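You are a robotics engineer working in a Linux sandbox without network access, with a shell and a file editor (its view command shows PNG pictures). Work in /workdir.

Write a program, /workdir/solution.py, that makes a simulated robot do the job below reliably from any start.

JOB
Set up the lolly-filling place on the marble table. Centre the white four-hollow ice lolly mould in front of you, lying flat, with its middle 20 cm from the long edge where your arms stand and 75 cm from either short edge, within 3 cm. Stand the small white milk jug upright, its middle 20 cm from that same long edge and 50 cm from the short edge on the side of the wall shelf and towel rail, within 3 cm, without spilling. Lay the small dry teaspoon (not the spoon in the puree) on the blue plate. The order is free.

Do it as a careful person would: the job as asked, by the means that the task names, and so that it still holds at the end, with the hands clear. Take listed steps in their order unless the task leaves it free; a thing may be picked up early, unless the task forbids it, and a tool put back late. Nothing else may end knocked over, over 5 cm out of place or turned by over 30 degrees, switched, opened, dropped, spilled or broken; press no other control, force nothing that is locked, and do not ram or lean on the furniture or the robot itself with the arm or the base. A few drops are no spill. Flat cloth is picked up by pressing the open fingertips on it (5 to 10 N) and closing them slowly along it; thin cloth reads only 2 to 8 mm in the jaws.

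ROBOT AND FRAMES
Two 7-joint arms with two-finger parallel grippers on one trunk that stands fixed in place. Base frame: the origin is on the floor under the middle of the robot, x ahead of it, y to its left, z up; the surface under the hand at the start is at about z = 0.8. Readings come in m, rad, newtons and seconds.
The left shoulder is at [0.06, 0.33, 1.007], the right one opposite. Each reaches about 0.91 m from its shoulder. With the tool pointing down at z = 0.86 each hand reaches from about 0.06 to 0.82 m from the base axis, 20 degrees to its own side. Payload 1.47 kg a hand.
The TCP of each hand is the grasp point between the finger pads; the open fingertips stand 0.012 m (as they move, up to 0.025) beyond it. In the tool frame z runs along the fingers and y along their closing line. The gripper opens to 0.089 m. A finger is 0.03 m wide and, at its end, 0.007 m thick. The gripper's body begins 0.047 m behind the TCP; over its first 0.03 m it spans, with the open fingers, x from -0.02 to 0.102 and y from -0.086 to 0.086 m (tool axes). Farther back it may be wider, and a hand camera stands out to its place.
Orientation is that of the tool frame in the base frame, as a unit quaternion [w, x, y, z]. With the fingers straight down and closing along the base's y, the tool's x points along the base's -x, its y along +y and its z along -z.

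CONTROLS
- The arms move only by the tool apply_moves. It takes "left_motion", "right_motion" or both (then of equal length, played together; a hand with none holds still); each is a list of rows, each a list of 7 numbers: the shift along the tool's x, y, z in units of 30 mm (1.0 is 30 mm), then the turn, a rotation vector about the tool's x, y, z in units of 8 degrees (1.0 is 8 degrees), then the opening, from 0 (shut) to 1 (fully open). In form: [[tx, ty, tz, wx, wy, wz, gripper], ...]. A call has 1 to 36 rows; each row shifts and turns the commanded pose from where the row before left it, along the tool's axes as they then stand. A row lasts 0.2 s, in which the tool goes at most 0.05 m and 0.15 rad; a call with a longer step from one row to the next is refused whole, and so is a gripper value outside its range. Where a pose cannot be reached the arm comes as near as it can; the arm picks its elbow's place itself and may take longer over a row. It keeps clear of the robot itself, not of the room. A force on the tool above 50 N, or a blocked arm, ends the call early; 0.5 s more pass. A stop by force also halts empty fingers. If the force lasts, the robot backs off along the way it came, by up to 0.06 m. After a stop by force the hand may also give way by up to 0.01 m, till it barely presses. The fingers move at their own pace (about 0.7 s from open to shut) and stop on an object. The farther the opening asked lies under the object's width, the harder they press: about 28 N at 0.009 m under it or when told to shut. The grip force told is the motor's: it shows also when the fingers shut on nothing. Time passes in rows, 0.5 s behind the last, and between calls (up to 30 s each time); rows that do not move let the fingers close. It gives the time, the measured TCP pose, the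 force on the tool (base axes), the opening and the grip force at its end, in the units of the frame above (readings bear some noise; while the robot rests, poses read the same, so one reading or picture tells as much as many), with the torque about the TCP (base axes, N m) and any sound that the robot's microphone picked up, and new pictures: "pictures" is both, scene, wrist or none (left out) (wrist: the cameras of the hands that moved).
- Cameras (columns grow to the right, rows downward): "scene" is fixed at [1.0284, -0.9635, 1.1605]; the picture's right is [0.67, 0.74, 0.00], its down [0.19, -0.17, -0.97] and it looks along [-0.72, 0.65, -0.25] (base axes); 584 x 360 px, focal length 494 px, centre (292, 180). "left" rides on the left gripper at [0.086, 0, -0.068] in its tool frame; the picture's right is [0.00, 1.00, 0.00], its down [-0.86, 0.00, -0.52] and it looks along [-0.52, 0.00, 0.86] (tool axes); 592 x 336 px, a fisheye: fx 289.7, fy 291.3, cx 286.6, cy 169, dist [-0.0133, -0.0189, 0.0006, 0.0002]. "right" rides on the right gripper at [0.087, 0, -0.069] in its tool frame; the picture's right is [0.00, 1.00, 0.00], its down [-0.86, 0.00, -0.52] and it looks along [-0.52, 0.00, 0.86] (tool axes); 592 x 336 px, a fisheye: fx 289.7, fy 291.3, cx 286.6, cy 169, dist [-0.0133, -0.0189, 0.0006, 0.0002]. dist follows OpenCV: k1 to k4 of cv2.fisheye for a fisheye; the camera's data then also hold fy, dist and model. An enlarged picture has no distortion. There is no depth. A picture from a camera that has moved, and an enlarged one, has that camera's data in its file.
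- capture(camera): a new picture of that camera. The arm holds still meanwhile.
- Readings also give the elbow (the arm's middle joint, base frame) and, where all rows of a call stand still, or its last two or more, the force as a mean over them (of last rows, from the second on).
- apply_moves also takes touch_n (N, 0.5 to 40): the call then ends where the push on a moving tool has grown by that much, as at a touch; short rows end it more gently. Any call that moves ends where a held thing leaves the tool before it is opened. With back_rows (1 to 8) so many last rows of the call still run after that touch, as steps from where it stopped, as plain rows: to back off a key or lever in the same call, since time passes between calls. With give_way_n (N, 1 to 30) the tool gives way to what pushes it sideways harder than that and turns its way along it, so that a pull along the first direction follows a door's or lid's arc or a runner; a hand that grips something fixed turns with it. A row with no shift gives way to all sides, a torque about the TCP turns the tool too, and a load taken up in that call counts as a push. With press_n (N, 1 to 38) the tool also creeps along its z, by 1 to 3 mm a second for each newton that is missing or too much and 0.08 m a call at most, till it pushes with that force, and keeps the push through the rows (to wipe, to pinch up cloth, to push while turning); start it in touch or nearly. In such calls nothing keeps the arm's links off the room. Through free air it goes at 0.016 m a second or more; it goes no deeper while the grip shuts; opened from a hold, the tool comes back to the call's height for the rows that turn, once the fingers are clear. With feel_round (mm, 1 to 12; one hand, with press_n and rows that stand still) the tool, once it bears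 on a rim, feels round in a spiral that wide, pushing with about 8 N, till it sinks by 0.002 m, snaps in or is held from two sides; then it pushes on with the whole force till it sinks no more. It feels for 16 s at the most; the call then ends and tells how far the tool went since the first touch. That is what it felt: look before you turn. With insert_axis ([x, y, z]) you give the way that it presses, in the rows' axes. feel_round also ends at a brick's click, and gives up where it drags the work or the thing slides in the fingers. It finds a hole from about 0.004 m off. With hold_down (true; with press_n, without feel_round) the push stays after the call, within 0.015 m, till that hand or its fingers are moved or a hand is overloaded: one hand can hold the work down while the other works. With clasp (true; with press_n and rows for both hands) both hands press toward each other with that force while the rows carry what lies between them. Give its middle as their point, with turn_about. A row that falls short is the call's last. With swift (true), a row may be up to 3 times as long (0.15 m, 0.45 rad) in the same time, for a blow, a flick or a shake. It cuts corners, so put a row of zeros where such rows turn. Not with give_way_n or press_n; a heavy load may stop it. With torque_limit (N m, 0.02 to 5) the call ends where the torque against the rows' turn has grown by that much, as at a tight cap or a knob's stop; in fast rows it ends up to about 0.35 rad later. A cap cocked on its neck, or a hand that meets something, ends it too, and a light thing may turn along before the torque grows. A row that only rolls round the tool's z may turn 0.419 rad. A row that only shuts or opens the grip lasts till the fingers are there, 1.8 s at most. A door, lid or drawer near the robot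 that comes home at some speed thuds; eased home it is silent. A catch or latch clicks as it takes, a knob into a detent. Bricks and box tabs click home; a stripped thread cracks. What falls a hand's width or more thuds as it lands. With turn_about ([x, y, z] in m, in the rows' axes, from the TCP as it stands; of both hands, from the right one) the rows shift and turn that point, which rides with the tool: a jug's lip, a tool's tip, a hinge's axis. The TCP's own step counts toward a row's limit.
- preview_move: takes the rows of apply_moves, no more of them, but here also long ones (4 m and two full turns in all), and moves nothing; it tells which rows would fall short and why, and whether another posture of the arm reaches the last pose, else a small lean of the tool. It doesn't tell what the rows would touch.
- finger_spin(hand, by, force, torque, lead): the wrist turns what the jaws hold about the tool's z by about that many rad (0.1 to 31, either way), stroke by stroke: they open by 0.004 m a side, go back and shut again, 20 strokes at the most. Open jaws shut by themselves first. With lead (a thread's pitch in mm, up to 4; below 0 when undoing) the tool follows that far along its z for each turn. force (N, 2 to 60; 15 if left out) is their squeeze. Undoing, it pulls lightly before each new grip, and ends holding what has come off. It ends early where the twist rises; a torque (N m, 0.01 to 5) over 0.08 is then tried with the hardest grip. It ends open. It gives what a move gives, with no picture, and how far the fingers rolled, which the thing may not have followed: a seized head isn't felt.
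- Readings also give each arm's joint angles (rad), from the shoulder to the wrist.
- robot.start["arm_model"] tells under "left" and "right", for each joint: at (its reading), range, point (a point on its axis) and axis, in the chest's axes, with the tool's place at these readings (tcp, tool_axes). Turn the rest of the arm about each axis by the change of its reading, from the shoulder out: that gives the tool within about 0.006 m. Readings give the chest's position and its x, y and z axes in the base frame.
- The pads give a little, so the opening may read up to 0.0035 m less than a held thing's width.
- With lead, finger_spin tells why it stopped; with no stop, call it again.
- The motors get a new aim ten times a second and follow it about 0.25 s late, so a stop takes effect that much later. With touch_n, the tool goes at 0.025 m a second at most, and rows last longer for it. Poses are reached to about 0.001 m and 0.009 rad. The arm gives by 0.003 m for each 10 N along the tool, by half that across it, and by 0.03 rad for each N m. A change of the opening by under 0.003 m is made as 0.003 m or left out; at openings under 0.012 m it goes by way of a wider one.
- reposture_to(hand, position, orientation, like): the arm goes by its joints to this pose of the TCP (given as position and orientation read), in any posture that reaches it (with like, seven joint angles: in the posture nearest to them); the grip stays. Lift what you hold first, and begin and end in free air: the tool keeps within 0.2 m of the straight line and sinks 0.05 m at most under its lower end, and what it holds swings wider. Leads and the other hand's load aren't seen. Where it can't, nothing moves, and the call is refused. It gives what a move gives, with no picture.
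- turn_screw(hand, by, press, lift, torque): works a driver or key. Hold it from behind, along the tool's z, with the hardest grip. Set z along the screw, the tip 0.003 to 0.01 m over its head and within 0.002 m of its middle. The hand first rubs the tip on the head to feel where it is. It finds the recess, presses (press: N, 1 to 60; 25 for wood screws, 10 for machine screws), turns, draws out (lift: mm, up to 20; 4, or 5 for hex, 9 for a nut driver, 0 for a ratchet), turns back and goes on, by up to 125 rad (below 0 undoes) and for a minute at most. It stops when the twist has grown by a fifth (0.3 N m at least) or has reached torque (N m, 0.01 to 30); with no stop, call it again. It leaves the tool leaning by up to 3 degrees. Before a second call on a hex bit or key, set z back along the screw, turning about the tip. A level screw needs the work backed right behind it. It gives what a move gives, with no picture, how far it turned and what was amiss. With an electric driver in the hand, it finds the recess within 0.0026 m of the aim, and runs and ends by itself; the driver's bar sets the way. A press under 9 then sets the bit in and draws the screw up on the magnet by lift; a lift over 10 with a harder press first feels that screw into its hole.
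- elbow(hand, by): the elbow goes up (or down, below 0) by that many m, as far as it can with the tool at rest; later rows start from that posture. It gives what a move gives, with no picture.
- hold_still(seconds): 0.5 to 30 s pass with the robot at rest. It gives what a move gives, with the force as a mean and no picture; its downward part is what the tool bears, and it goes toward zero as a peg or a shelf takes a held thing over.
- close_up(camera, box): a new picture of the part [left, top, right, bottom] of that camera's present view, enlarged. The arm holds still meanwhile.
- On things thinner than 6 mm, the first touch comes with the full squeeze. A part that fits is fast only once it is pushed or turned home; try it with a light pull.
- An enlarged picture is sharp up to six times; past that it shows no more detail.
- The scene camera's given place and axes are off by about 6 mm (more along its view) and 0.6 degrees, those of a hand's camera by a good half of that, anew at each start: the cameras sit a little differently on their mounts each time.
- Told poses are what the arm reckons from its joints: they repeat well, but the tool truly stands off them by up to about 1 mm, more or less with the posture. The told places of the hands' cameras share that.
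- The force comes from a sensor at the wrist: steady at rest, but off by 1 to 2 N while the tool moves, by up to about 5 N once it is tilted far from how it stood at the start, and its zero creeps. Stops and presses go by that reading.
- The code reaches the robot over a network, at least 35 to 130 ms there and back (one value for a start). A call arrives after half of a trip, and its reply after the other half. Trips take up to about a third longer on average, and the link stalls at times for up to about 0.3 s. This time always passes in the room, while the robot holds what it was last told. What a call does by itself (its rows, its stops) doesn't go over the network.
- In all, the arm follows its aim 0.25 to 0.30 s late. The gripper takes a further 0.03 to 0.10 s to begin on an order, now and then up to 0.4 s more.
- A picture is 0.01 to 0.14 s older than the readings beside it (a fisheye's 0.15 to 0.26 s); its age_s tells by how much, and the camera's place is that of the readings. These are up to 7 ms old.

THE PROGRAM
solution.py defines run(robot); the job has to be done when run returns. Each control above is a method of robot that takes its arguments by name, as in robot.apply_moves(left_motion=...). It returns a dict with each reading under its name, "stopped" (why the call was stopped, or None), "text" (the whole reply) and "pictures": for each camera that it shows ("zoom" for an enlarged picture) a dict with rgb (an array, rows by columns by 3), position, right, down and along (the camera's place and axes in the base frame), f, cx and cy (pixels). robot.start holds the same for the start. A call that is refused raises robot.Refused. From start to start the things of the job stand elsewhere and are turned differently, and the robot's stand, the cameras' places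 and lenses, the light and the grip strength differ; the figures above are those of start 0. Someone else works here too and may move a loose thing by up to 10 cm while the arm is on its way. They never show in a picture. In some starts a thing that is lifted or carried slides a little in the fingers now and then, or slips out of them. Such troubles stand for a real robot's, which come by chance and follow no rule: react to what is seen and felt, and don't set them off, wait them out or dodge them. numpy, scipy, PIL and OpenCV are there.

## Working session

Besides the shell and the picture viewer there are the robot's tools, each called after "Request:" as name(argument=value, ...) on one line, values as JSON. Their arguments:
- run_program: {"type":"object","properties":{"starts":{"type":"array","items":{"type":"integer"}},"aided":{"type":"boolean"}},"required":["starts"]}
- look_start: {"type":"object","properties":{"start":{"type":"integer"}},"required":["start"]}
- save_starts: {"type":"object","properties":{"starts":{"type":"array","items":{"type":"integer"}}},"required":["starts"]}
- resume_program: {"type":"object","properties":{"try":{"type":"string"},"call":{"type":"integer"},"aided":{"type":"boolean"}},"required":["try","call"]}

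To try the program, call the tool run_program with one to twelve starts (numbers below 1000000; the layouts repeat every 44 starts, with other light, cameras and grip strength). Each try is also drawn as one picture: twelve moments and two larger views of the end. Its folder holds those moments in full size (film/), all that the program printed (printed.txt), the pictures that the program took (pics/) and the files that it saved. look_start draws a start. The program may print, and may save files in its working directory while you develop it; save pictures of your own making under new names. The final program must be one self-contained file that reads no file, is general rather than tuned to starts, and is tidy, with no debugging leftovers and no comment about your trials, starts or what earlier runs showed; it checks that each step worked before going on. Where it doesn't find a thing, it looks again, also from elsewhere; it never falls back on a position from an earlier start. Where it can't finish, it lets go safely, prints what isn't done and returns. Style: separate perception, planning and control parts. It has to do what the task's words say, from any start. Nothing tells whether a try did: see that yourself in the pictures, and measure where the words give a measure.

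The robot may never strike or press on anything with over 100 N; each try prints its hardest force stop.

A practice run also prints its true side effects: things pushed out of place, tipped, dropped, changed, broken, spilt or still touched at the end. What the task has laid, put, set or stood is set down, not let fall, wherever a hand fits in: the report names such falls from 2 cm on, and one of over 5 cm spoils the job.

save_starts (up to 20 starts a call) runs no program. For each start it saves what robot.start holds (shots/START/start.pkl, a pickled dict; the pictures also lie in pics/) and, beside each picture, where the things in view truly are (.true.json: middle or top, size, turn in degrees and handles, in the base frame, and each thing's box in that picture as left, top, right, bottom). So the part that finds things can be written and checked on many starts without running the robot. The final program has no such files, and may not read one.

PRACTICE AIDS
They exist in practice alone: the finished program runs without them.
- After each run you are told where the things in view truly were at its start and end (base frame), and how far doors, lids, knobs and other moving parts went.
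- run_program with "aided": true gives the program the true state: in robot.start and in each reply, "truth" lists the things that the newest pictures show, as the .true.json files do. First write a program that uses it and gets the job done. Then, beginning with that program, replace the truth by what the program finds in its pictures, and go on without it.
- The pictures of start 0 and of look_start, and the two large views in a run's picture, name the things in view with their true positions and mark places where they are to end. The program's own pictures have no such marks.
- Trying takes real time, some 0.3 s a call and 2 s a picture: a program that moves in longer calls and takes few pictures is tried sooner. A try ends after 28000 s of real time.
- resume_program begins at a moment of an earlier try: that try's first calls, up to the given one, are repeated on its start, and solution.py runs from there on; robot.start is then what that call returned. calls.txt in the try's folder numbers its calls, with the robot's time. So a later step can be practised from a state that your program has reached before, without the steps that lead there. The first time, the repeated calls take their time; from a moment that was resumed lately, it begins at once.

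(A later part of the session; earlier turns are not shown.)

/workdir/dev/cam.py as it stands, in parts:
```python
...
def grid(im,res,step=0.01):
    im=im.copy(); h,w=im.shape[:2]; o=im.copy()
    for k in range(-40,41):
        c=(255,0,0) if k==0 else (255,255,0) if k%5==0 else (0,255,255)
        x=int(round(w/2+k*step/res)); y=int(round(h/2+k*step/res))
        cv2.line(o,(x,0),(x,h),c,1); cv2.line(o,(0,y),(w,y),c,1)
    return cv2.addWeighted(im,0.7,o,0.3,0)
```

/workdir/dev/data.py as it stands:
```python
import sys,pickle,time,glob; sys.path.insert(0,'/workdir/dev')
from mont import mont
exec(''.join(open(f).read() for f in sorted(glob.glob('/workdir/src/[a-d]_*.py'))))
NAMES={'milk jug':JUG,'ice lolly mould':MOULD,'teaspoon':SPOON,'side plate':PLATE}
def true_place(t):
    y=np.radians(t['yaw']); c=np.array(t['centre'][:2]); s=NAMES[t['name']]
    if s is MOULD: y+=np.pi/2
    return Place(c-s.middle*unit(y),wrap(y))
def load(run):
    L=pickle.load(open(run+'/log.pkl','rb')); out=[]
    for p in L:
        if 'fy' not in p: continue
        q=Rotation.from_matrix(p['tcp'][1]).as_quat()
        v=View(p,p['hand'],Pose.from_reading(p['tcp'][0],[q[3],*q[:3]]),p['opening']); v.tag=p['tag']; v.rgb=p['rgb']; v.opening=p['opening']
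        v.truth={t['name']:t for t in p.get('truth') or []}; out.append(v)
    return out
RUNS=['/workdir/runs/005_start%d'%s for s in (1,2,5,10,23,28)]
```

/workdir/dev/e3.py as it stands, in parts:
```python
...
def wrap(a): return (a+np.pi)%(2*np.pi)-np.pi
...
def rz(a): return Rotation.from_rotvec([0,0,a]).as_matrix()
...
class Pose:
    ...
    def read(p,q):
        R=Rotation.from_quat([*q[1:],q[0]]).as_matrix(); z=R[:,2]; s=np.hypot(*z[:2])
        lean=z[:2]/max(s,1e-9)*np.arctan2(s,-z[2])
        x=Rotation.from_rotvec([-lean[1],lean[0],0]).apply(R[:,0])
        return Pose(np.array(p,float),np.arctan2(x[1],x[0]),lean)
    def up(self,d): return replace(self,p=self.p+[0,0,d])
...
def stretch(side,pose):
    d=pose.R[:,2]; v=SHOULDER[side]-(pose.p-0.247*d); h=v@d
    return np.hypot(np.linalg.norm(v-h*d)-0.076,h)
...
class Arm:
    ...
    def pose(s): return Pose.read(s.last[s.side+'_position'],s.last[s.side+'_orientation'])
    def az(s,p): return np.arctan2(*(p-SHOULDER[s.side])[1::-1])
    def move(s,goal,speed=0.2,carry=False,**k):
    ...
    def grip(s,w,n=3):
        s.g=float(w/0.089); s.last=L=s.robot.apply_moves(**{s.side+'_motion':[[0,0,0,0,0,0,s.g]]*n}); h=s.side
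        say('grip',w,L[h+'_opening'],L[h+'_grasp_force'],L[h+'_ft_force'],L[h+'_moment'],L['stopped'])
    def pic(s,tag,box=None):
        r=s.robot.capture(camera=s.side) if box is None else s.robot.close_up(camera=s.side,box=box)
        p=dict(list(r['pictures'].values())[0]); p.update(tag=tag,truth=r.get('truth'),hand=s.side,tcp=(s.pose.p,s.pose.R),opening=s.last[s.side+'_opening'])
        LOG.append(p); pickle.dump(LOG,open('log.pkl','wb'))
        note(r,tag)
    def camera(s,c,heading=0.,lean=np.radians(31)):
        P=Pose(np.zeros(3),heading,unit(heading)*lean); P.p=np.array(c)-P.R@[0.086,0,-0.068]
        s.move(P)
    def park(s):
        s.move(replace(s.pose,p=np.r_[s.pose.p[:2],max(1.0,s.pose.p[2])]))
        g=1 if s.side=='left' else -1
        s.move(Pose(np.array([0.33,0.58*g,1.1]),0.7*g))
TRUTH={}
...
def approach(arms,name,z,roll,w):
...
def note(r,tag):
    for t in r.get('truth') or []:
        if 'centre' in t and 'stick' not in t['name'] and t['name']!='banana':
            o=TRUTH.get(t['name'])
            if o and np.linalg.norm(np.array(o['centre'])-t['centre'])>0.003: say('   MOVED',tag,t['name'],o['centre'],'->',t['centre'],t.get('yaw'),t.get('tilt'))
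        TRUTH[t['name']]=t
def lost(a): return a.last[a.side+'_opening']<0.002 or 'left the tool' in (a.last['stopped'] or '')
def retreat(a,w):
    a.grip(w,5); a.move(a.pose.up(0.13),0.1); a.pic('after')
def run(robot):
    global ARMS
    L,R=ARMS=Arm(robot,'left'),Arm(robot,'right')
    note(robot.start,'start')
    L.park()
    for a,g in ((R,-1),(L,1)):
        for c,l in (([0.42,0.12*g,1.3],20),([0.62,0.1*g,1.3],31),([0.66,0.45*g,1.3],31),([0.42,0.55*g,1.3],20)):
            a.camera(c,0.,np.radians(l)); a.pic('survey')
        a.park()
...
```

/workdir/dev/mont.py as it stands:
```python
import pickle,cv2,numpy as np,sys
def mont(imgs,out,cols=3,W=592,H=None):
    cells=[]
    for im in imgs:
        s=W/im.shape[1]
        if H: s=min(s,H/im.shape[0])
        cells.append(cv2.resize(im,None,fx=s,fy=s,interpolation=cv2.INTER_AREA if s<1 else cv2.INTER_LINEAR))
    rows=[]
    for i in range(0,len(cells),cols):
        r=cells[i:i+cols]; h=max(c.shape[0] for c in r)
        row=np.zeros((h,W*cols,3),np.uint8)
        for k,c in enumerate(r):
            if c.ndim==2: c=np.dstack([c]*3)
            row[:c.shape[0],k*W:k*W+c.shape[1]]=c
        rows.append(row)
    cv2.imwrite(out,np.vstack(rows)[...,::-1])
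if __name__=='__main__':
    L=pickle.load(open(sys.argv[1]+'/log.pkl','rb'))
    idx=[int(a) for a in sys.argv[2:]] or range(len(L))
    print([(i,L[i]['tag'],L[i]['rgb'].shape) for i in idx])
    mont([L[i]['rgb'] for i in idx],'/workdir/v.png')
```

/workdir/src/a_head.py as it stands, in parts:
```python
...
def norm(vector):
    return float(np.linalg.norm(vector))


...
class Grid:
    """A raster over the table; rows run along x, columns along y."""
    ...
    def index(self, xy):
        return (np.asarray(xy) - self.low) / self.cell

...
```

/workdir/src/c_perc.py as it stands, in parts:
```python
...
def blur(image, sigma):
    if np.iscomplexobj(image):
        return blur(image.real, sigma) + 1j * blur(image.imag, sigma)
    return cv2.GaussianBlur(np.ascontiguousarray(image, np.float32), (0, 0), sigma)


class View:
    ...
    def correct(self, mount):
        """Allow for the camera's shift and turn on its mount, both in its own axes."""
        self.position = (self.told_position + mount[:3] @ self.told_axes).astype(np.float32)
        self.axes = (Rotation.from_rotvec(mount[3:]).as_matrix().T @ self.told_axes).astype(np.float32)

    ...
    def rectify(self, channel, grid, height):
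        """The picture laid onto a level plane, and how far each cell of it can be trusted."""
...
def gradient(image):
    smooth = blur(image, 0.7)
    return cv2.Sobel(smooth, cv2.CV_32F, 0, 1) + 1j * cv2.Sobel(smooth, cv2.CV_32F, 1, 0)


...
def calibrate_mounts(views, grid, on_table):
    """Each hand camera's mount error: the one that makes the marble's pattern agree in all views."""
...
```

```bash
cd /workdir; sed -i '/if DEBUG: print/d; /^DEBUG=False/d' src/c_perc.py; cat > dev/cache.py <<'E'
exec(open('/workdir/dev/data.py').read())
import os
def prepared(run):
    V=load(run); S=[v for v in V if v.tag=='survey']; T={}
    for v in S: T.update(v.truth)
    tb=np.array(T['marble table']['top'][:2])
    f='/tmp/cal_'+os.path.basename(run)+'.pkl'
    if os.path.exists(f): m=pickle.load(open(f,'rb'))
    else:
        g=Grid(tb-[0.42,0.75],tb+[0.42,0.75],0.003); ok=(np.abs(g.xy-tb)<[0.41,0.74]).all(-1)
        m=calibrate_mounts(S+[v for v in V if v.tag.endswith('hover')],g,ok); pickle.dump(m,open(f,'wb'))
    for v in V: v.correct(m[v.side])
    return V,S,T,tb
E
cat > dev/t4.py <<'E'
exec(open('/workdir/dev/cache.py').read())
def height_map(views,grid):
    levels=np.arange(0,0.135,0.005); agree=[]
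    for h in levels:
        total=np.zeros(grid.shape,np.complex64); own=np.zeros(grid.shape,np.float32); w1=own.copy(); w2=own.copy()
        for v in views:
            im,w=v.rectify('grey',grid,h); g=gradient(im); size=np.abs(g)
            g=g/np.sqrt(size**2+(3*np.median(size[w>0.05]))**2)
            total+=w*g; own+=(w*np.abs(g))**2; w1+=w; w2+=w*w
        pair=np.abs(total)**2-own            # sum over pairs w_i w_j g_i.g_j
        agree.append(blur(pair,1.3)/(blur(w1*w1-w2,1.3)+0.5))
    A=np.array(agree); best=A.argmax(0); s=A.max(0)
    return levels[best],s,A
ims=[]
for run in RUNS[:3]+RUNS[4:5]:
    V,S,T,tb=prepared(run); g=Grid(tb-[0.42,0.75],tb+[0.42,0.75],0.003)
    t=time.time(); H,s,A=height_map(S,g); print(time.time()-t)
    c=cv2.applyColorMap((H/0.13*255).astype(np.uint8),cv2.COLORMAP_JET)[...,::-1]
    ims+=[(np.clip(s,0,1)*255).astype(np.uint8),c*(s>0.3)[...,None].astype(np.uint8)]
mont(ims,'v.png',2,800)
E
python3 dev/t4.py
```

```text
2.516028881072998
2.4039430618286133
2.4858248233795166
2.3749985694885254
```

View /workdir/v.png

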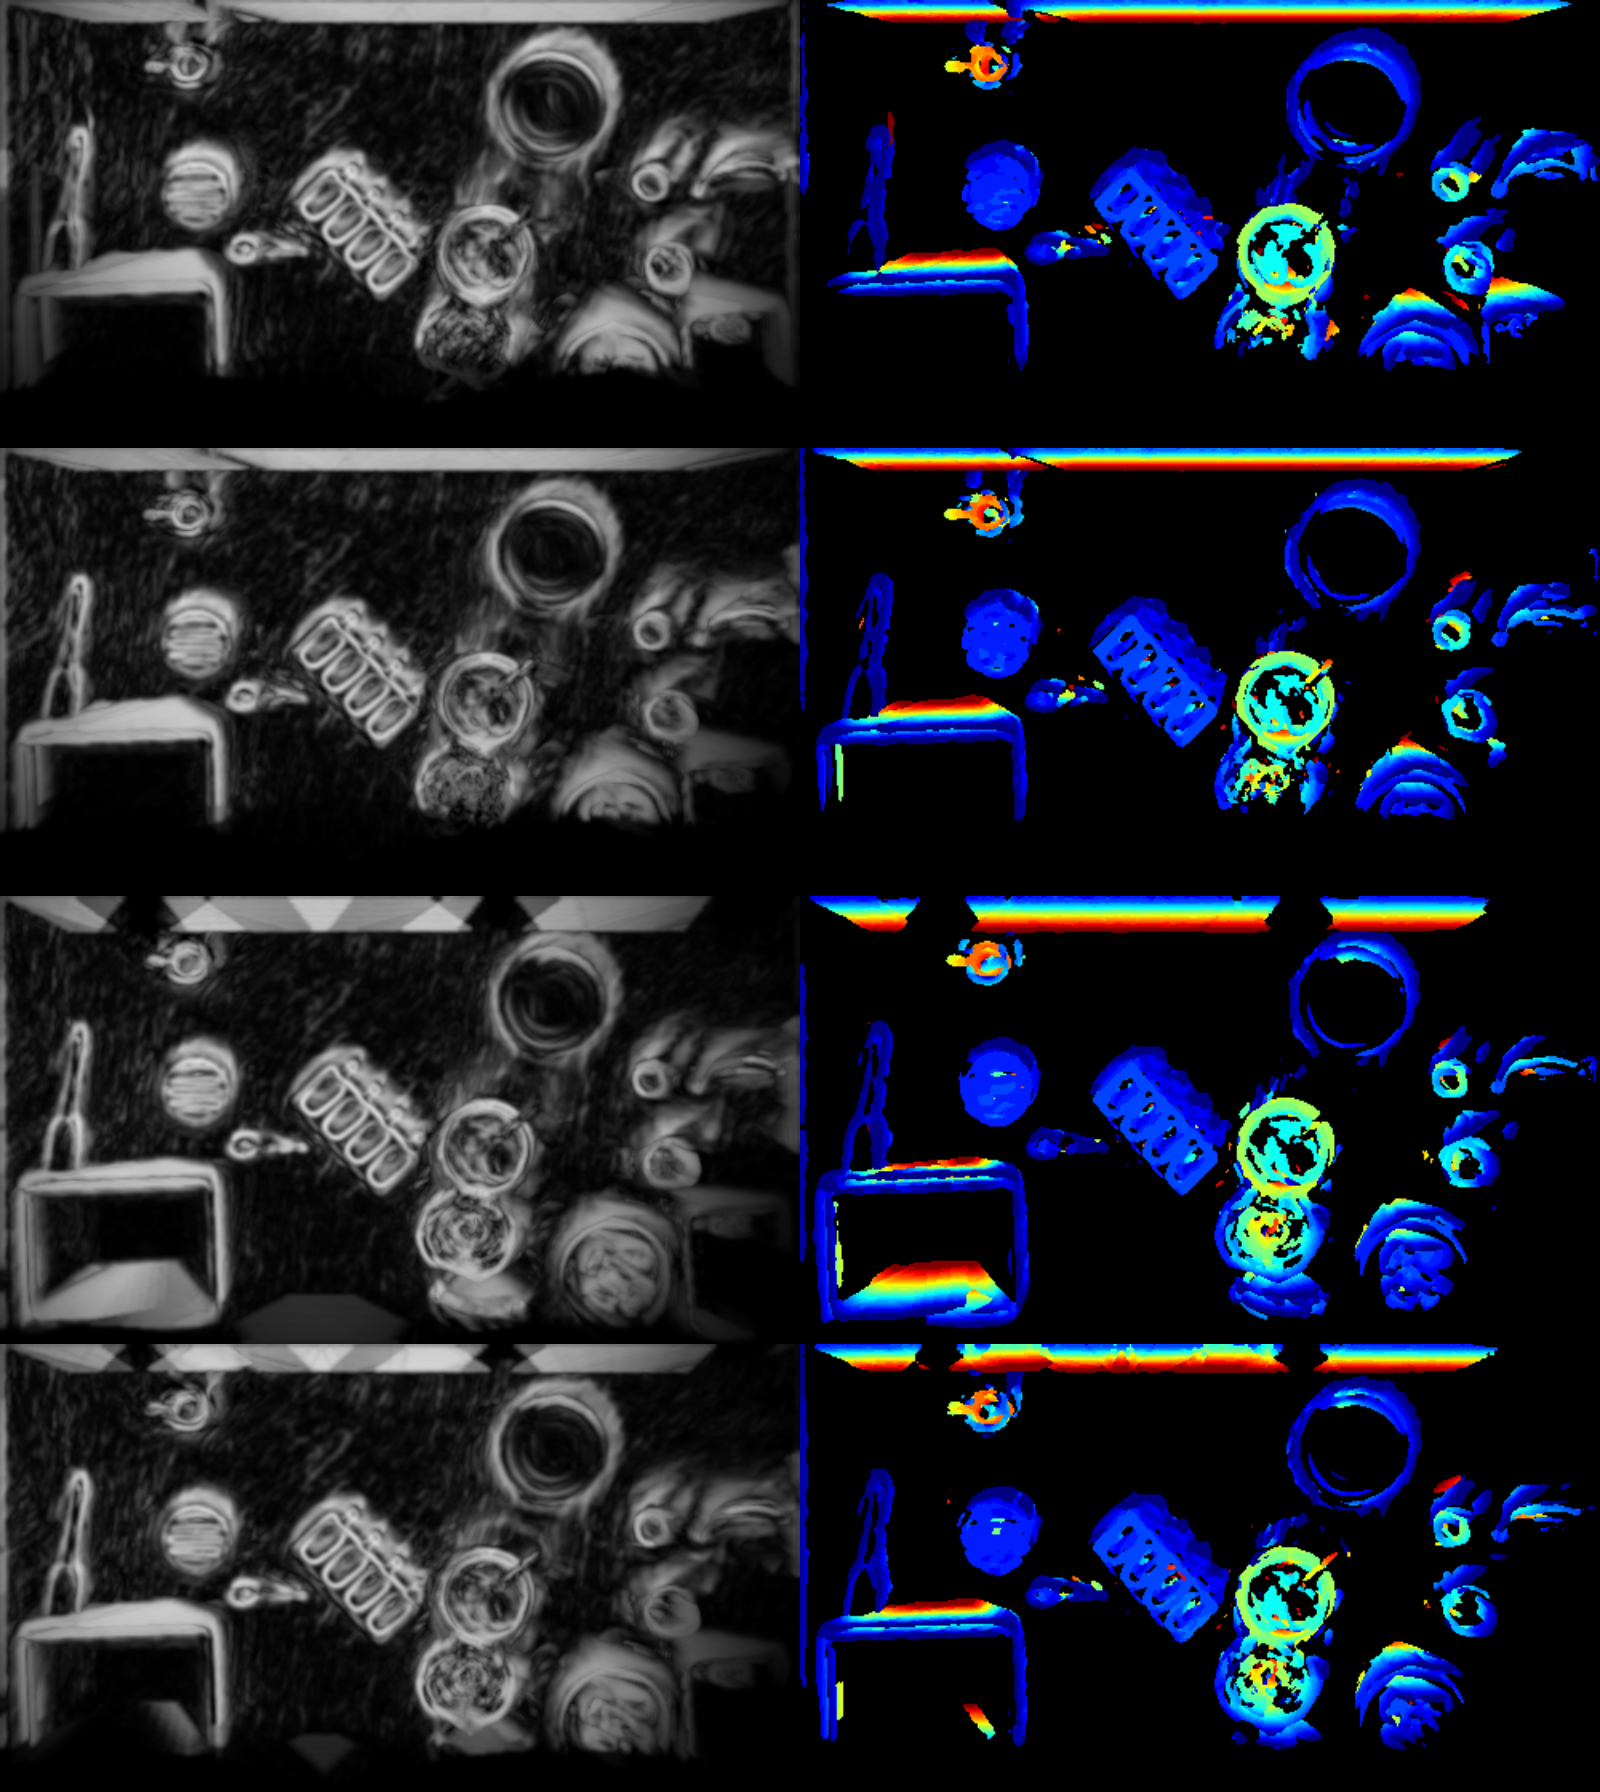

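```bash
cd /workdir; python3 - <<'E'
s=open('dev/e3.py').read()
s=s[:s.index('def run(robot):')]
s+='''
def survey(tag):
    L,R=ARMS
    for a,g in ((R,-1),(L,1)):
        a.grip(0.089,1)
        for c,h,l in (([0.34,0.2*g,1.22],-90*g,25),([0.42,0.12*g,1.3],0,20),([0.62,0.1*g,1.3],0,31),([0.72,0.42*g,1.27],0,34),([0.58,0.3*g,1.17],90*g,12),([0.42,0.55*g,1.3],0,20)):
            a.camera(c,np.radians(h),np.radians(l)); a.pic(tag)
        a.park()
def run(robot):
    global ARMS
    L,R=ARMS=Arm(robot,'left'),Arm(robot,'right')
    rng=np.random.default_rng(int(abs(robot.start['left_position'][0])*1e4))
    note(robot.start,'start')
    L.park(); R.park()
    survey('survey')
    tb=np.array(TRUTH['marble table']['top'][:2])
    def put(a,P,xy,z,h,w,name):
        d=rng.uniform(-1.2,1.2); G=Pose(np.r_[xy,P.p[2]+z],P.heading+d,rz(d)[:2,:2]@P.lean)
        if abs(wrap(G.heading-a.az(G.p)))>2.6 or stretch(a.side,G)>0.63: G=replace(P,p=G.p)
        ok=not lost(a) and not a.move(P.up(h),0.04) and not a.move(G.up(h),0.08,carry=True)
        if ok: a.pic(name+' held'); a.move(G.up(0.012)); a.move(G.up(-0.004),0.006,touch_n=4)
        retreat(a,w); return ok
    a,P=approach([R],'milk jug',0.862,False,0.089)
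    a.move(P.up(0.06)); a.pic('milk jug near'); a.move(P,0.025,touch_n=4); a.pic('milk jug at'); a.grip(0.05,5)
    put(a,P,tb+[-0.28,-0.42]+rng.uniform(-0.06,0.06,2),0,0.014,0.089,'milk jug')
    a,P=approach(ARMS,'ice lolly mould',0.812,False,0.04)
    a.move(P.up(0.035)); a.pic('ice lolly mould near'); a.move(P,0.025,touch_n=4); a.pic('ice lolly mould at'); a.grip(0.0,5)
    put(a,P,tb+[-0.23,-0.1]+rng.uniform(-0.04,0.04,2),0,0.014,0.04,'ice lolly mould')
    a,P=approach([R],'teaspoon',0.801,True,0.026)
    a.move(P.up(0.03)); a.pic('teaspoon near'); a.move(P.up(-0.005),0.006,touch_n=3); a.move(a.pose.up(0.001),0.02); P=a.pose; a.pic('teaspoon at'); a.grip(0.0,5)
    xy=tb+[0.0,-0.07]+rng.uniform(-0.03,0.03,2); xy[1]=max(xy[1],-0.02)
    put(a,P,xy,0,0.02,0.026,'teaspoon'); a.park()
    survey('survey2')
    a,P=approach([L],'teaspoon',0.801,True,0.026)
    a.move(P.up(0.03)); a.pic('teaspoon near'); a.move(P.up(-0.005),0.006,touch_n=3); a.move(a.pose.up(0.001),0.02); P=a.pose; a.grip(0.0,5)
    put(a,P,np.array(TRUTH['side plate']['centre'][:2])+rng.uniform(-0.03,0.03,2),0.006,0.04,0.026,'teaspoon'); a.park()
    survey('survey3')
'''
open('dev/e4.py','w').write(s)
E
cp dev/e4.py solution.py
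```

```text
(no output)
```

Request:
run_program(starts=[3,6,7,12,13,21], aided=true)

```text
start 3: the program ran to its end; ended at 357 s after 167 calls; force stops 0; side effects: none; picture: runs/006_start3/film.png
truly, at the start (base frame, m): milk jug middle [0.3, -0.368, 0.85], turned -90.0 degrees; marble table top [0.6, 0.05, 0.8], turned -90.0 degrees; teaspoon middle [0.65, -0.2, 0.807], turned -90.0 degrees; dessert plate top [0.38, 0.33, 0.806], turned -90.0 degrees; ice lolly mould middle [0.604, -0.022, 0.813], turned -137.0 degrees; spoon middle [0.619, 0.246, 0.857], turned -50.0 degrees; bowl middle [0.652, 0.207, 0.837], turned -90.0 degrees; side plate middle [0.38, 0.33, 0.81], turned -90.0 degrees; lolly stick middle [0.514, -0.335, 0.821], turned -87.0 degrees; lolly stick middle [0.534, -0.335, 0.821], turned -92.0 degrees; lolly stick middle [0.555, -0.335, 0.821], turned -88.0 degrees; saucer middle [0.545, -0.335, 0.81], turned -90.0 degrees; lolly stick middle [0.576, -0.335, 0.821], turned -94.0 degrees; lettuce middle [0.808, 0.169, 0.844], turned -90.0 degrees; dial middle [0.52, 0.52, 0.848], turned to 0.0 degrees (shut 0.0, open 355.0)
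truly, at the end (base frame, m): milk jug middle [0.37, -0.377, 0.85], turned -117.0 degrees; marble table top [0.6, 0.05, 0.8], turned -90.0 degrees; teaspoon middle [0.364, 0.343, 0.815], turned -99.0 degrees; dessert plate top [0.38, 0.33, 0.806], turned -90.0 degrees; ice lolly mould middle [0.36, -0.004, 0.813], turned 177.0 degrees; dial middle [0.52, 0.52, 0.848], turned to 0.0 degrees (shut 0.0, open 355.0); banana middle [0.5, 0.68, 0.819], turned -78.0 degrees; kitchen timer middle [0.52, 0.52, 0.817], turned -102.0 degrees; side plate middle [0.38, 0.33, 0.81], turned -90.0 degrees; silicone spatula middle [0.57, -0.57, 0.806], turned -8.0 degrees; lolly stick middle [0.514, -0.335, 0.821], turned -87.0 degrees; lolly stick middle [0.534, -0.335, 0.821], turned -92.0 degrees; lolly stick middle [0.555, -0.335, 0.821], turned -88.0 degrees; saucer middle [0.545, -0.335, 0.81], turned -90.0 degrees; lolly stick middle [0.576, -0.335, 0.821], turned -94.0 degrees
truly, parts that move: dial turns from 0 (shut) to 355 (open) degrees: 0 at the start, 0 to 0 on the way, 0 at the end; kitchen scale tare button slides from 0 (shut) to 2 (open) mm: -0 at the start, -0 to -0 on the way, -0 at the end

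start 6: the program ran to its end; ended at 324 s after 153 calls; force stops 0; side effects: none; picture: runs/006_start6/film.png
truly, at the start (base frame, m): milk jug middle [0.35, -0.368, 0.85], turned -90.0 degrees; marble table top [0.65, 0.05, 0.8], turned -90.0 degrees; teaspoon middle [0.7, -0.2, 0.807], turned -90.0 degrees; dessert plate top [0.43, 0.33, 0.806], turned -90.0 degrees; ice lolly mould middle [0.654, -0.022, 0.813], turned -137.0 degrees; lolly stick middle [0.564, -0.335, 0.821], turned -87.0 degrees; side plate middle [0.43, 0.33, 0.81], turned -90.0 degrees; lolly stick middle [0.584, -0.335, 0.821], turned -92.0 degrees; lolly stick middle [0.605, -0.335, 0.821], turned -88.0 degrees; saucer middle [0.595, -0.335, 0.81], turned -90.0 degrees; lolly stick middle [0.626, -0.335, 0.821], turned -94.0 degrees; spoon middle [0.669, 0.246, 0.857], turned -50.0 degrees; bowl middle [0.702, 0.207, 0.837], turned -90.0 degrees
truly, at the end (base frame, m): milk jug middle [0.385, -0.406, 0.85], turned -47.0 degrees; marble table top [0.65, 0.05, 0.8], turned -90.0 degrees; teaspoon middle [0.701, -0.103, 0.807], turned -98.0 degrees; dessert plate top [0.43, 0.33, 0.806], turned -90.0 degrees; ice lolly mould middle [0.38, -0.059, 0.813], turned -154.0 degrees; dial middle [0.57, 0.52, 0.848], turned to 0.0 degrees (shut 0.0, open 355.0); banana middle [0.55, 0.68, 0.819], turned -78.0 degrees; kitchen timer middle [0.57, 0.52, 0.817], turned -102.0 degrees; side plate middle [0.43, 0.33, 0.81], turned -90.0 degrees; silicone spatula middle [0.62, -0.57, 0.806], turned -8.0 degrees; lolly stick middle [0.564, -0.335, 0.821], turned -87.0 degrees
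truly, parts that move: dial turns from 0 (shut) to 355 (open) degrees: 0 at the start, 0 to 0 on the way, 0 at the end; kitchen scale tare button slides from 0 (shut) to 2 (open) mm: -0 at the start, -0 to -0 on the way, -0 at the end

start 7: the program ran to its end; ended at 353 s after 167 calls; force stops 0; side effects: none; picture: runs/006_start7/film.png
truly, at the start (base frame, m): milk jug middle [0.3, -0.268, 0.85], turned -90.0 degrees; marble table top [0.6, 0.15, 0.8], turned -90.0 degrees; teaspoon middle [0.65, -0.1, 0.807], turned -90.0 degrees; dessert plate top [0.38, 0.43, 0.806], turned -90.0 degrees; ice lolly mould middle [0.604, 0.078, 0.813], turned -137.0 degrees; spoon middle [0.619, 0.346, 0.857], turned -50.0 degrees; side plate middle [0.38, 0.43, 0.81], turned -90.0 degrees; bowl middle [0.652, 0.307, 0.837], turned -90.0 degrees; lolly stick middle [0.514, -0.235, 0.821], turned -87.0 degrees; lolly stick middle [0.534, -0.235, 0.821], turned -92.0 degrees; lolly stick middle [0.555, -0.235, 0.821], turned -88.0 degrees; saucer middle [0.545, -0.235, 0.81], turned -90.0 degrees; lolly stick middle [0.576, -0.235, 0.821], turned -94.0 degrees; dial middle [0.52, 0.62, 0.848], turned to 0.0 degrees (shut 0.0, open 355.0); lettuce middle [0.808, 0.269, 0.844], turned -90.0 degrees; kitchen timer middle [0.52, 0.62, 0.817], turned -102.0 degrees
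truly, at the end (base frame, m): milk jug middle [0.357, -0.237, 0.85], turned -152.0 degrees; marble table top [0.6, 0.15, 0.8], turned -90.0 degrees; teaspoon middle [0.38, 0.444, 0.814], turned -13.0 degrees; dessert plate top [0.38, 0.43, 0.806], turned -90.0 degrees; ice lolly mould middle [0.353, 0.065, 0.813], turned -123.0 degrees; dial middle [0.52, 0.62, 0.848], turned to 0.0 degrees (shut 0.0, open 355.0); side plate middle [0.38, 0.43, 0.81], turned -90.0 degrees; kitchen timer middle [0.52, 0.62, 0.817], turned -102.0 degrees; banana middle [0.5, 0.78, 0.819], turned -78.0 degrees; silicone spatula middle [0.57, -0.47, 0.806], turned -8.0 degrees
truly, parts that move: dial turns from 0 (shut) to 355 (open) degrees: 0 at the start, 0 to 0 on the way, 0 at the end

start 12: the program ran to its end; ended at 333 s after 156 calls; force stops 0; side effects: none; picture: runs/006_start12/film.png
truly, at the start (base frame, m): milk jug middle [0.3, -0.418, 0.85], turned -90.0 degrees; marble table top [0.6, 0.0, 0.8], turned -90.0 degrees; teaspoon middle [0.65, -0.25, 0.807], turned -90.0 degrees; dessert plate top [0.38, 0.28, 0.806], turned -90.0 degrees; ice lolly mould middle [0.604, -0.072, 0.813], turned -137.0 degrees; lolly stick middle [0.514, -0.385, 0.821], turned -87.0 degrees; lolly stick middle [0.534, -0.385, 0.821], turned -92.0 degrees; lolly stick middle [0.555, -0.385, 0.821], turned -88.0 degrees; saucer middle [0.545, -0.385, 0.81], turned -90.0 degrees; lolly stick middle [0.576, -0.385, 0.821], turned -94.0 degrees; spoon middle [0.619, 0.196, 0.857], turned -50.0 degrees; bowl middle [0.652, 0.157, 0.837], turned -90.0 degrees; side plate middle [0.38, 0.28, 0.81], turned -90.0 degrees; silicone spatula middle [0.57, -0.62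, 0.806], turned -8.0 degrees
truly, at the end (base frame, m): milk jug middle [0.341, -0.43, 0.85], turned -156.0 degrees; marble table top [0.6, 0.0, 0.8], turned -90.0 degrees; teaspoon middle [0.645, -0.167, 0.807], turned -110.0 degrees; dessert plate top [0.38, 0.28, 0.806], turned -90.0 degrees; ice lolly mould middle [0.327, -0.055, 0.813], turned -137.0 degrees; banana middle [0.5, 0.63, 0.819], turned -78.0 degrees; dial middle [0.52, 0.47, 0.848], turned to 0.0 degrees (shut 0.0, open 355.0); kitchen timer middle [0.52, 0.47, 0.817], turned -102.0 degrees; lolly stick middle [0.514, -0.385, 0.821], turned -87.0 degrees; lolly stick middle [0.534, -0.385, 0.821], turned -92.0 degrees; silicone spatula middle [0.57, -0.62, 0.806], turned -8.0 degrees; lolly stick middle [0.555, -0.385, 0.821], turned -88.0 degrees; saucer middle [0.545, -0.385, 0.81], turned -90.0 degrees; lolly stick middle [0.576, -0.385, 0.821], turned -94.0 degrees; side plate middle [0.38, 0.28, 0.81], turned -90.0 degrees
truly, parts that move: dial turns from 0 (shut) to 355 (open) degrees: 0 at the start, 0 to 0 on the way, 0 at the end; kitchen scale tare button slides from 0 (shut) to 2 (open) mm: -0 at the start, -0 to -0 on the way, -0 at the end

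start 13: the program ran to its end; ended at 314 s after 158 calls; force stops 0; side effects: none; picture: runs/006_start13/film.png
truly, at the start (base frame, m): milk jug middle [0.3, -0.468, 0.85], turned -90.0 degrees; marble table top [0.6, -0.05, 0.8], turned -90.0 degrees; teaspoon middle [0.65, -0.3, 0.807], turned -90.0 degrees; dessert plate top [0.38, 0.23, 0.806], turned -90.0 degrees; ice lolly mould middle [0.604, -0.122, 0.813], turned -137.0 degrees; lolly stick middle [0.514, -0.435, 0.821], turned -87.0 degrees; lolly stick middle [0.534, -0.435, 0.821], turned -92.0 degrees; lolly stick middle [0.555, -0.435, 0.821], turned -88.0 degrees; saucer middle [0.545, -0.435, 0.81], turned -90.0 degrees; lolly stick middle [0.576, -0.435, 0.821], turned -94.0 degrees; side plate middle [0.38, 0.23, 0.81], turned -90.0 degrees; spoon middle [0.619, 0.146, 0.857], turned -50.0 degrees; bowl middle [0.652, 0.107, 0.837], turned -90.0 degrees; silicone spatula middle [0.57, -0.67, 0.806], turned -8.0 degrees
truly, at the end (base frame, m): milk jug middle [0.315, -0.464, 0.85], turned -137.0 degrees; marble table top [0.6, -0.05, 0.8], turned -90.0 degrees; teaspoon middle [0.353, 0.231, 0.815], turned -130.0 degrees; dessert plate top [0.38, 0.23, 0.806], turned -90.0 degrees; ice lolly mould middle [0.464, -0.063, 0.813], turned -102.0 degrees; banana middle [0.5, 0.58, 0.819], turned -78.0 degrees; dial middle [0.52, 0.42, 0.848], turned to 0.0 degrees (shut 0.0, open 355.0); lolly stick middle [0.514, -0.435, 0.821], turned -87.0 degrees; lolly stick middle [0.534, -0.435, 0.821], turned -92.0 degrees; kitchen timer middle [0.52, 0.42, 0.817], turned -102.0 degrees; lolly stick middle [0.555, -0.435, 0.821], turned -88.0 degrees; saucer middle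 [0.545, -0.435, 0.81], turned -90.0 degrees; lolly stick middle [0.576, -0.435, 0.821], turned -94.0 degrees; silicone spatula middle [0.57, -0.67, 0.806], turned -8.0 degrees
truly, parts that move: dial turns from 0 (shut) to 355 (open) degrees: 0 at the start, 0 to 0 on the way, 0 at the end; kitchen scale tare button slides from 0 (shut) to 2 (open) mm: -0 at the start, -0 to -0 on the way, -0 at the end

start 21: the program ran to its end; ended at 327 s after 159 calls; force stops 0; side effects: none; picture: runs/006_start21/film.png
truly, at the start (base frame, m): milk jug middle [0.4, -0.318, 0.85], turned -90.0 degrees; marble table top [0.7, 0.1, 0.8], turned -90.0 degrees; teaspoon middle [0.75, -0.15, 0.807], turned -90.0 degrees; dessert plate top [0.48, 0.38, 0.806], turned -90.0 degrees; ice lolly mould middle [0.704, 0.028, 0.813], turned -137.0 degrees; lolly stick middle [0.614, -0.285, 0.821], turned -87.0 degrees; side plate middle [0.48, 0.38, 0.81], turned -90.0 degrees; lolly stick middle [0.634, -0.285, 0.821], turned -92.0 degrees; lolly stick middle [0.655, -0.285, 0.821], turned -88.0 degrees; saucer middle [0.645, -0.285, 0.81], turned -90.0 degrees; lolly stick middle [0.676, -0.285, 0.821], turned -94.0 degrees
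truly, at the end (base frame, m): milk jug middle [0.441, -0.325, 0.85], turned -53.0 degrees; marble table top [0.7, 0.1, 0.8], turned -90.0 degrees; teaspoon middle [0.636, 0.12, 0.829], turned -73.0 degrees; dessert plate top [0.48, 0.38, 0.806], turned -90.0 degrees; ice lolly mould middle [0.629, 0.167, 0.813], turned -168.0 degrees; dial middle [0.62, 0.57, 0.848], turned to 0.0 degrees (shut 0.0, open 355.0); side plate middle [0.48, 0.38, 0.81], turned -90.0 degrees; kitchen timer middle [0.62, 0.57, 0.817], turned -102.0 degrees; banana middle [0.6, 0.73, 0.819], turned -78.0 degrees
truly, parts that move: dial turns from 0 (shut) to 355 (open) degrees: 0 at the start, 0 to 0 on the way, 0 at the end
```

```bash
cd /workdir; cat > dev/f.sh <<'E'
sed -E 's/\[(-?[0-9.]+, ){6}(-?[0-9.]+)\]//; s/ +/ /g; s/stopped in row [0-9]+ \([a-z ]+\): //; s/the force on the tool changed[a-z ]*/TOUCH /' | cut -c1-150
E
for s in 3 6 7 12 13 21; do echo == $s; grep -E "left the tool|grip 0.0 0.0 " runs/006_start$s/trace.txt | sh dev/f.sh; python3 - $s <<'E'
import re,sys,numpy as np
prev=''
for l in open(f'/workdir/runs/006_start{sys.argv[1]}/trace.txt'):
    m=re.search(r'MOVED \S+.*?(milk jug|teaspoon|ice lolly mould|plate|\w+) (\[.*?\]) -> (\[.*?\])(.*)',l)
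    if m:
        a,b=np.array(eval(m[2])),np.array(eval(m[3]))
        if abs(a[2]-b[2])<0.002 and a[2] in (0.85,0.807,0.813,0.81) and np.linalg.norm(a-b)>0.004: print('  ',prev[:40],l.strip())
    else:
        prev=l
        m=re.search(r'err \[(.*?)\] (\S+) st (\S+) (.{4})',l)
        if m and m[4]!='stop' and (np.linalg.norm([float(x) for x in m[1].split()])>0.004 or float(m[2])>0.02): print('  SHORT',l[:200].strip())
E
done; grep -A22 "MOVED move milk jug.*0.85\] -53" runs/006_start21/trace.txt | sh dev/f.sh | tail -18
```

```text
== 3
   left to [0.687 0.42  1.166] lean 34 err  MOVED move side plate [0.38, 0.33, 0.81] -> [0.89, 0.45, 0.81] -90.0 0
   left to [0.58  0.23  1.086] lean 12 err  MOVED move side plate [0.89, 0.45, 0.81] -> [0.38, 0.33, 0.81] -90.0 0
   left to [0.687 0.42  1.166] lean 34 err  MOVED move side plate [0.38, 0.33, 0.81] -> [0.89, 0.45, 0.81] -90.0 0
   left to [0.58  0.23  1.086] lean 12 err  MOVED move side plate [0.89, 0.45, 0.81] -> [0.38, 0.33, 0.81] -90.0 0
   left to [0.687 0.42  1.166] lean 34 err  MOVED move side plate [0.38, 0.33, 0.81] -> [0.89, 0.45, 0.81] -90.0 0
   left to [0.58  0.23  1.086] lean 12 err  MOVED move side plate [0.89, 0.45, 0.81] -> [0.38, 0.33, 0.81] -90.0 0
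== 6
grip 0.0 0.0 20.6 [0.2, -0.2, -0.1] [0.01, 0.02, 0.0] None
grip 0.0 0.0 23.1 [-0.8, 0.3, 3.3] [0.03, -0.02, 0.02] None
   right to [ 0.7   -0.197  0.856] lean 0 e MOVED move teaspoon [0.7, -0.2, 0.807] -> [0.695, -0.146, 0.807] -90.0 0
   right to [ 0.7   -0.197  0.856] lean 0 e MOVED teaspoon near teaspoon [0.695, -0.146, 0.807] -> [0.693, -0.134, 0.807] -90.0 1
   right to [ 0.7   -0.197  0.821] lean 0 e MOVED move teaspoon [0.693, -0.134, 0.807] -> [0.69, -0.103, 0.807] -90.0 0
   left to [0.687 0.42  1.166] lean 34 err  MOVED move side plate [0.43, 0.33, 0.81] -> [0.94, 0.45, 0.81] -90.0 0
   left to [0.58  0.23  1.086] lean 12 err  MOVED move side plate [0.94, 0.45, 0.81] -> [0.43, 0.33, 0.81] -90.0 0
   left to [ 0.683 -0.096  0.962] lean 18 e MOVED move teaspoon [0.69, -0.103, 0.807] -> [0.701, -0.103, 0.807] -98.0 13
   left to [0.687 0.42  1.166] lean 34 err  MOVED move side plate [0.43, 0.33, 0.81] -> [0.94, 0.45, 0.81] -90.0 0
   left to [0.58  0.23  1.086] lean 12 err  MOVED move side plate [0.94, 0.45, 0.81] -> [0.43, 0.33, 0.81] -90.0 0
== 7
   left to [0.687 0.42  1.166] lean 34 err  MOVED move side plate [0.38, 0.43, 0.81] -> [0.89, 0.55, 0.81] -90.0 0
   left to [0.58  0.23  1.086] lean 12 err  MOVED move side plate [0.89, 0.55, 0.81] -> [0.38, 0.43, 0.81] -90.0 0
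  SHORT right to [0.607 0.096 1.   ] lean 0 err [-0.0008 -0.0005 -0.0384] 0.002 st 0.662  [0.1, 0.0, 0.2] 0.026 elb 1.1091 [0.609, 1.045, 0.206, 0.466, -0.175, 1.639, -2.032] 181.3
   left to [0.687 0.42  1.166] lean 34 err  MOVED move side plate [0.38, 0.43, 0.81] -> [0.89, 0.55, 0.81] -90.0 0
   left to [0.58  0.23  1.086] lean 12 err  MOVED move side plate [0.89, 0.55, 0.81] -> [0.38, 0.43, 0.81] -90.0 0
   left to [0.687 0.42  1.166] lean 34 err  MOVED move side plate [0.38, 0.43, 0.81] -> [0.89, 0.55, 0.81] -90.0 0
   left to [0.58  0.23  1.086] lean 12 err  MOVED move side plate [0.89, 0.55, 0.81] -> [0.38, 0.43, 0.81] -90.0 0
== 12
right to [ 0.61 -0.02 0.846] lean 0 err [ 0.0161 -0.0928 -0.0001] 0.24 st 0.562 the held thing left the tool; the comm [0.2, 0.0, -0.5] 0.0 elb 1.2228
grip 0.0 0.0 22.9 [-0.7, 0.3, 2.5] [0.02, -0.01, 0.01] None
   left to [ 0.631 -0.156  0.962] lean 18 e MOVED move teaspoon [0.635, -0.164, 0.807] -> [0.645, -0.167, 0.807] -110.0 13
== 13
grip 0.0 0.0 23.2 [0.4, 0.0, -0.4] [-0.01, 0.06, -0.01] None
   right to [ 0.616 -0.135  0.872] lean 0 e MOVED move ice lolly mould [0.604, -0.122, 0.813] -> [0.516, -0.113, 0.813] -138.0 0
   right to [ 0.616 -0.135  0.872] lean 0 e MOVED ice lolly mould near ice lolly mould [0.516, -0.113, 0.813] -> [0.507, -0.113, 0.813] -139.0 0
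   right to [ 0.574 -0.02   0.846] lean 0 e MOVED move ice lolly mould [0.507, -0.113, 0.813] -> [0.464, -0.063, 0.813] -102.0 0
== 21
grip 0.0 0.0 20.6 [-0.1, 0.0, 0.1] [0.01, -0.02, 0.01] None
left to [0.466 0.393 0.874] lean 3 err [ 0.1442 -0.2292 -0.0032] 0.201 st 0.345 the held thing left the tool; the comma [0.0, 0.0, 0.1] 0.0 elb 1.2542
   left to [0.713 0.019 0.871] lean 12 err  MOVED move ice lolly mould [0.704, 0.028, 0.813] -> [0.688, 0.077, 0.813] -138.0 0
   right to [0.684 0.04  0.849] lean 8 err  MOVED move ice lolly mould [0.688, 0.077, 0.813] -> [0.631, 0.164, 0.813] -167.0 0
left to [0.713 0.019 0.966] lean 12 err [-0. 0.0002 0.0002] 0.002 st 0.629 [-0.1, 0.2, -0.1] 0.0889 elb 1.1671 116.2 
grip 0.04 0.0403 0.2 [-0.2, 0.1, 0.0] [0.0, -0.04, 0.01] None
left to [0.713 0.019 0.871] lean 12 err [ 0.0004 0.0002 -0.0006] 0.003 st 0.608 [0.1, 0.0, 0.3] 0.0403 elb 1.16 119.3 
 MOVED move ice lolly mould [0.704, 0.028, 0.813] -> [0.688, 0.077, 0.813] -138.0 0
left to [0.713 0.019 0.836] lean 12 err [-0.0002 -0.0004 0.0173] 0.004 st 0.604 TOUCH [-0.5, -0.1, 0.9] 0.0403 elb 1.156 121.1 
grip 0.0 0.0 20.6 [-0.1, 0.0, 0.1] [0.01, -0.02, 0.01] None
grip 0.04 0.0399 0.2 [0.0, 0.0, 0.2] [0.03, -0.01, 0.01] None
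left to [0.712 0.018 0.984] lean 12 err [ 0.001 0.0002 -0.0006] 0.003 st 0.634 [0.0, 0.1, 0.0] 0.0399 elb 1.1622 127.8 
left to [0.714 0.018 1. ] lean 11 err [ 0.0004 0.0002 -0.0003] 0.0 st 0.641 [-0.2, 0.0, 0.0] 0.0399 elb 1.156 129.3 
left to [0.33 0.58 1.1 ] lean 0 err [ 0. -0.0001 0.0014] 0.0 st 0.448 [0.3, 0.0, 0.1] 0.0399 elb 1.295 134.1 
right to [ 0.746 -0.148 0.956] lean 9 err [-0.0008 0.0012 -0.0002] 0.006 st 0.623 [0.3, 0.0, 0.1] 0.0889 elb 1.1738 139.1 
grip 0.026 0.0258 0.2 [0.4, 0.1, 0.3] [-0.02, 0.07, -0.01] None
right to [ 0.746 -0.148 0.856] lean 9 err [-0.0001 0.0006 0. ] 0.004 st 0.602 [0.5, 0.1, 0.5] 0.0258 elb 1.1641 142.2 
right to [ 0.746 -0.148 0.821] lean 9 err [-0.0003 -0.0004 0.0072] 0.007 st 0.598 TOUCH [-0.2, -0.2, 0.9] 0.0258 elb 1.1551 147.8 
right to [ 0.746 -0.148 0.829] lean 8 err [-0.0003 0. 0.0001] 0.0 st 0.598 [-0.4, -0.2, 0.4] 0.0258 elb 1.156 149.3 
grip 0.0 0.0068 27.7 [-0.4, -0.2, 0.3] [0.02, -0.04, 0.0] None
right to [ 0.746 -0.148 0.849] lean 8 err [-0.0001 0.0001 0.0001] 0.0 st 0.6 [0.3, 0.0, -0.3] 0.0068 elb 1.1631 152.9 
 MOVED move teaspoon [0.75, -0.15, 0.807] -> [0.749, -0.15, 0.827] -92.0 5
```

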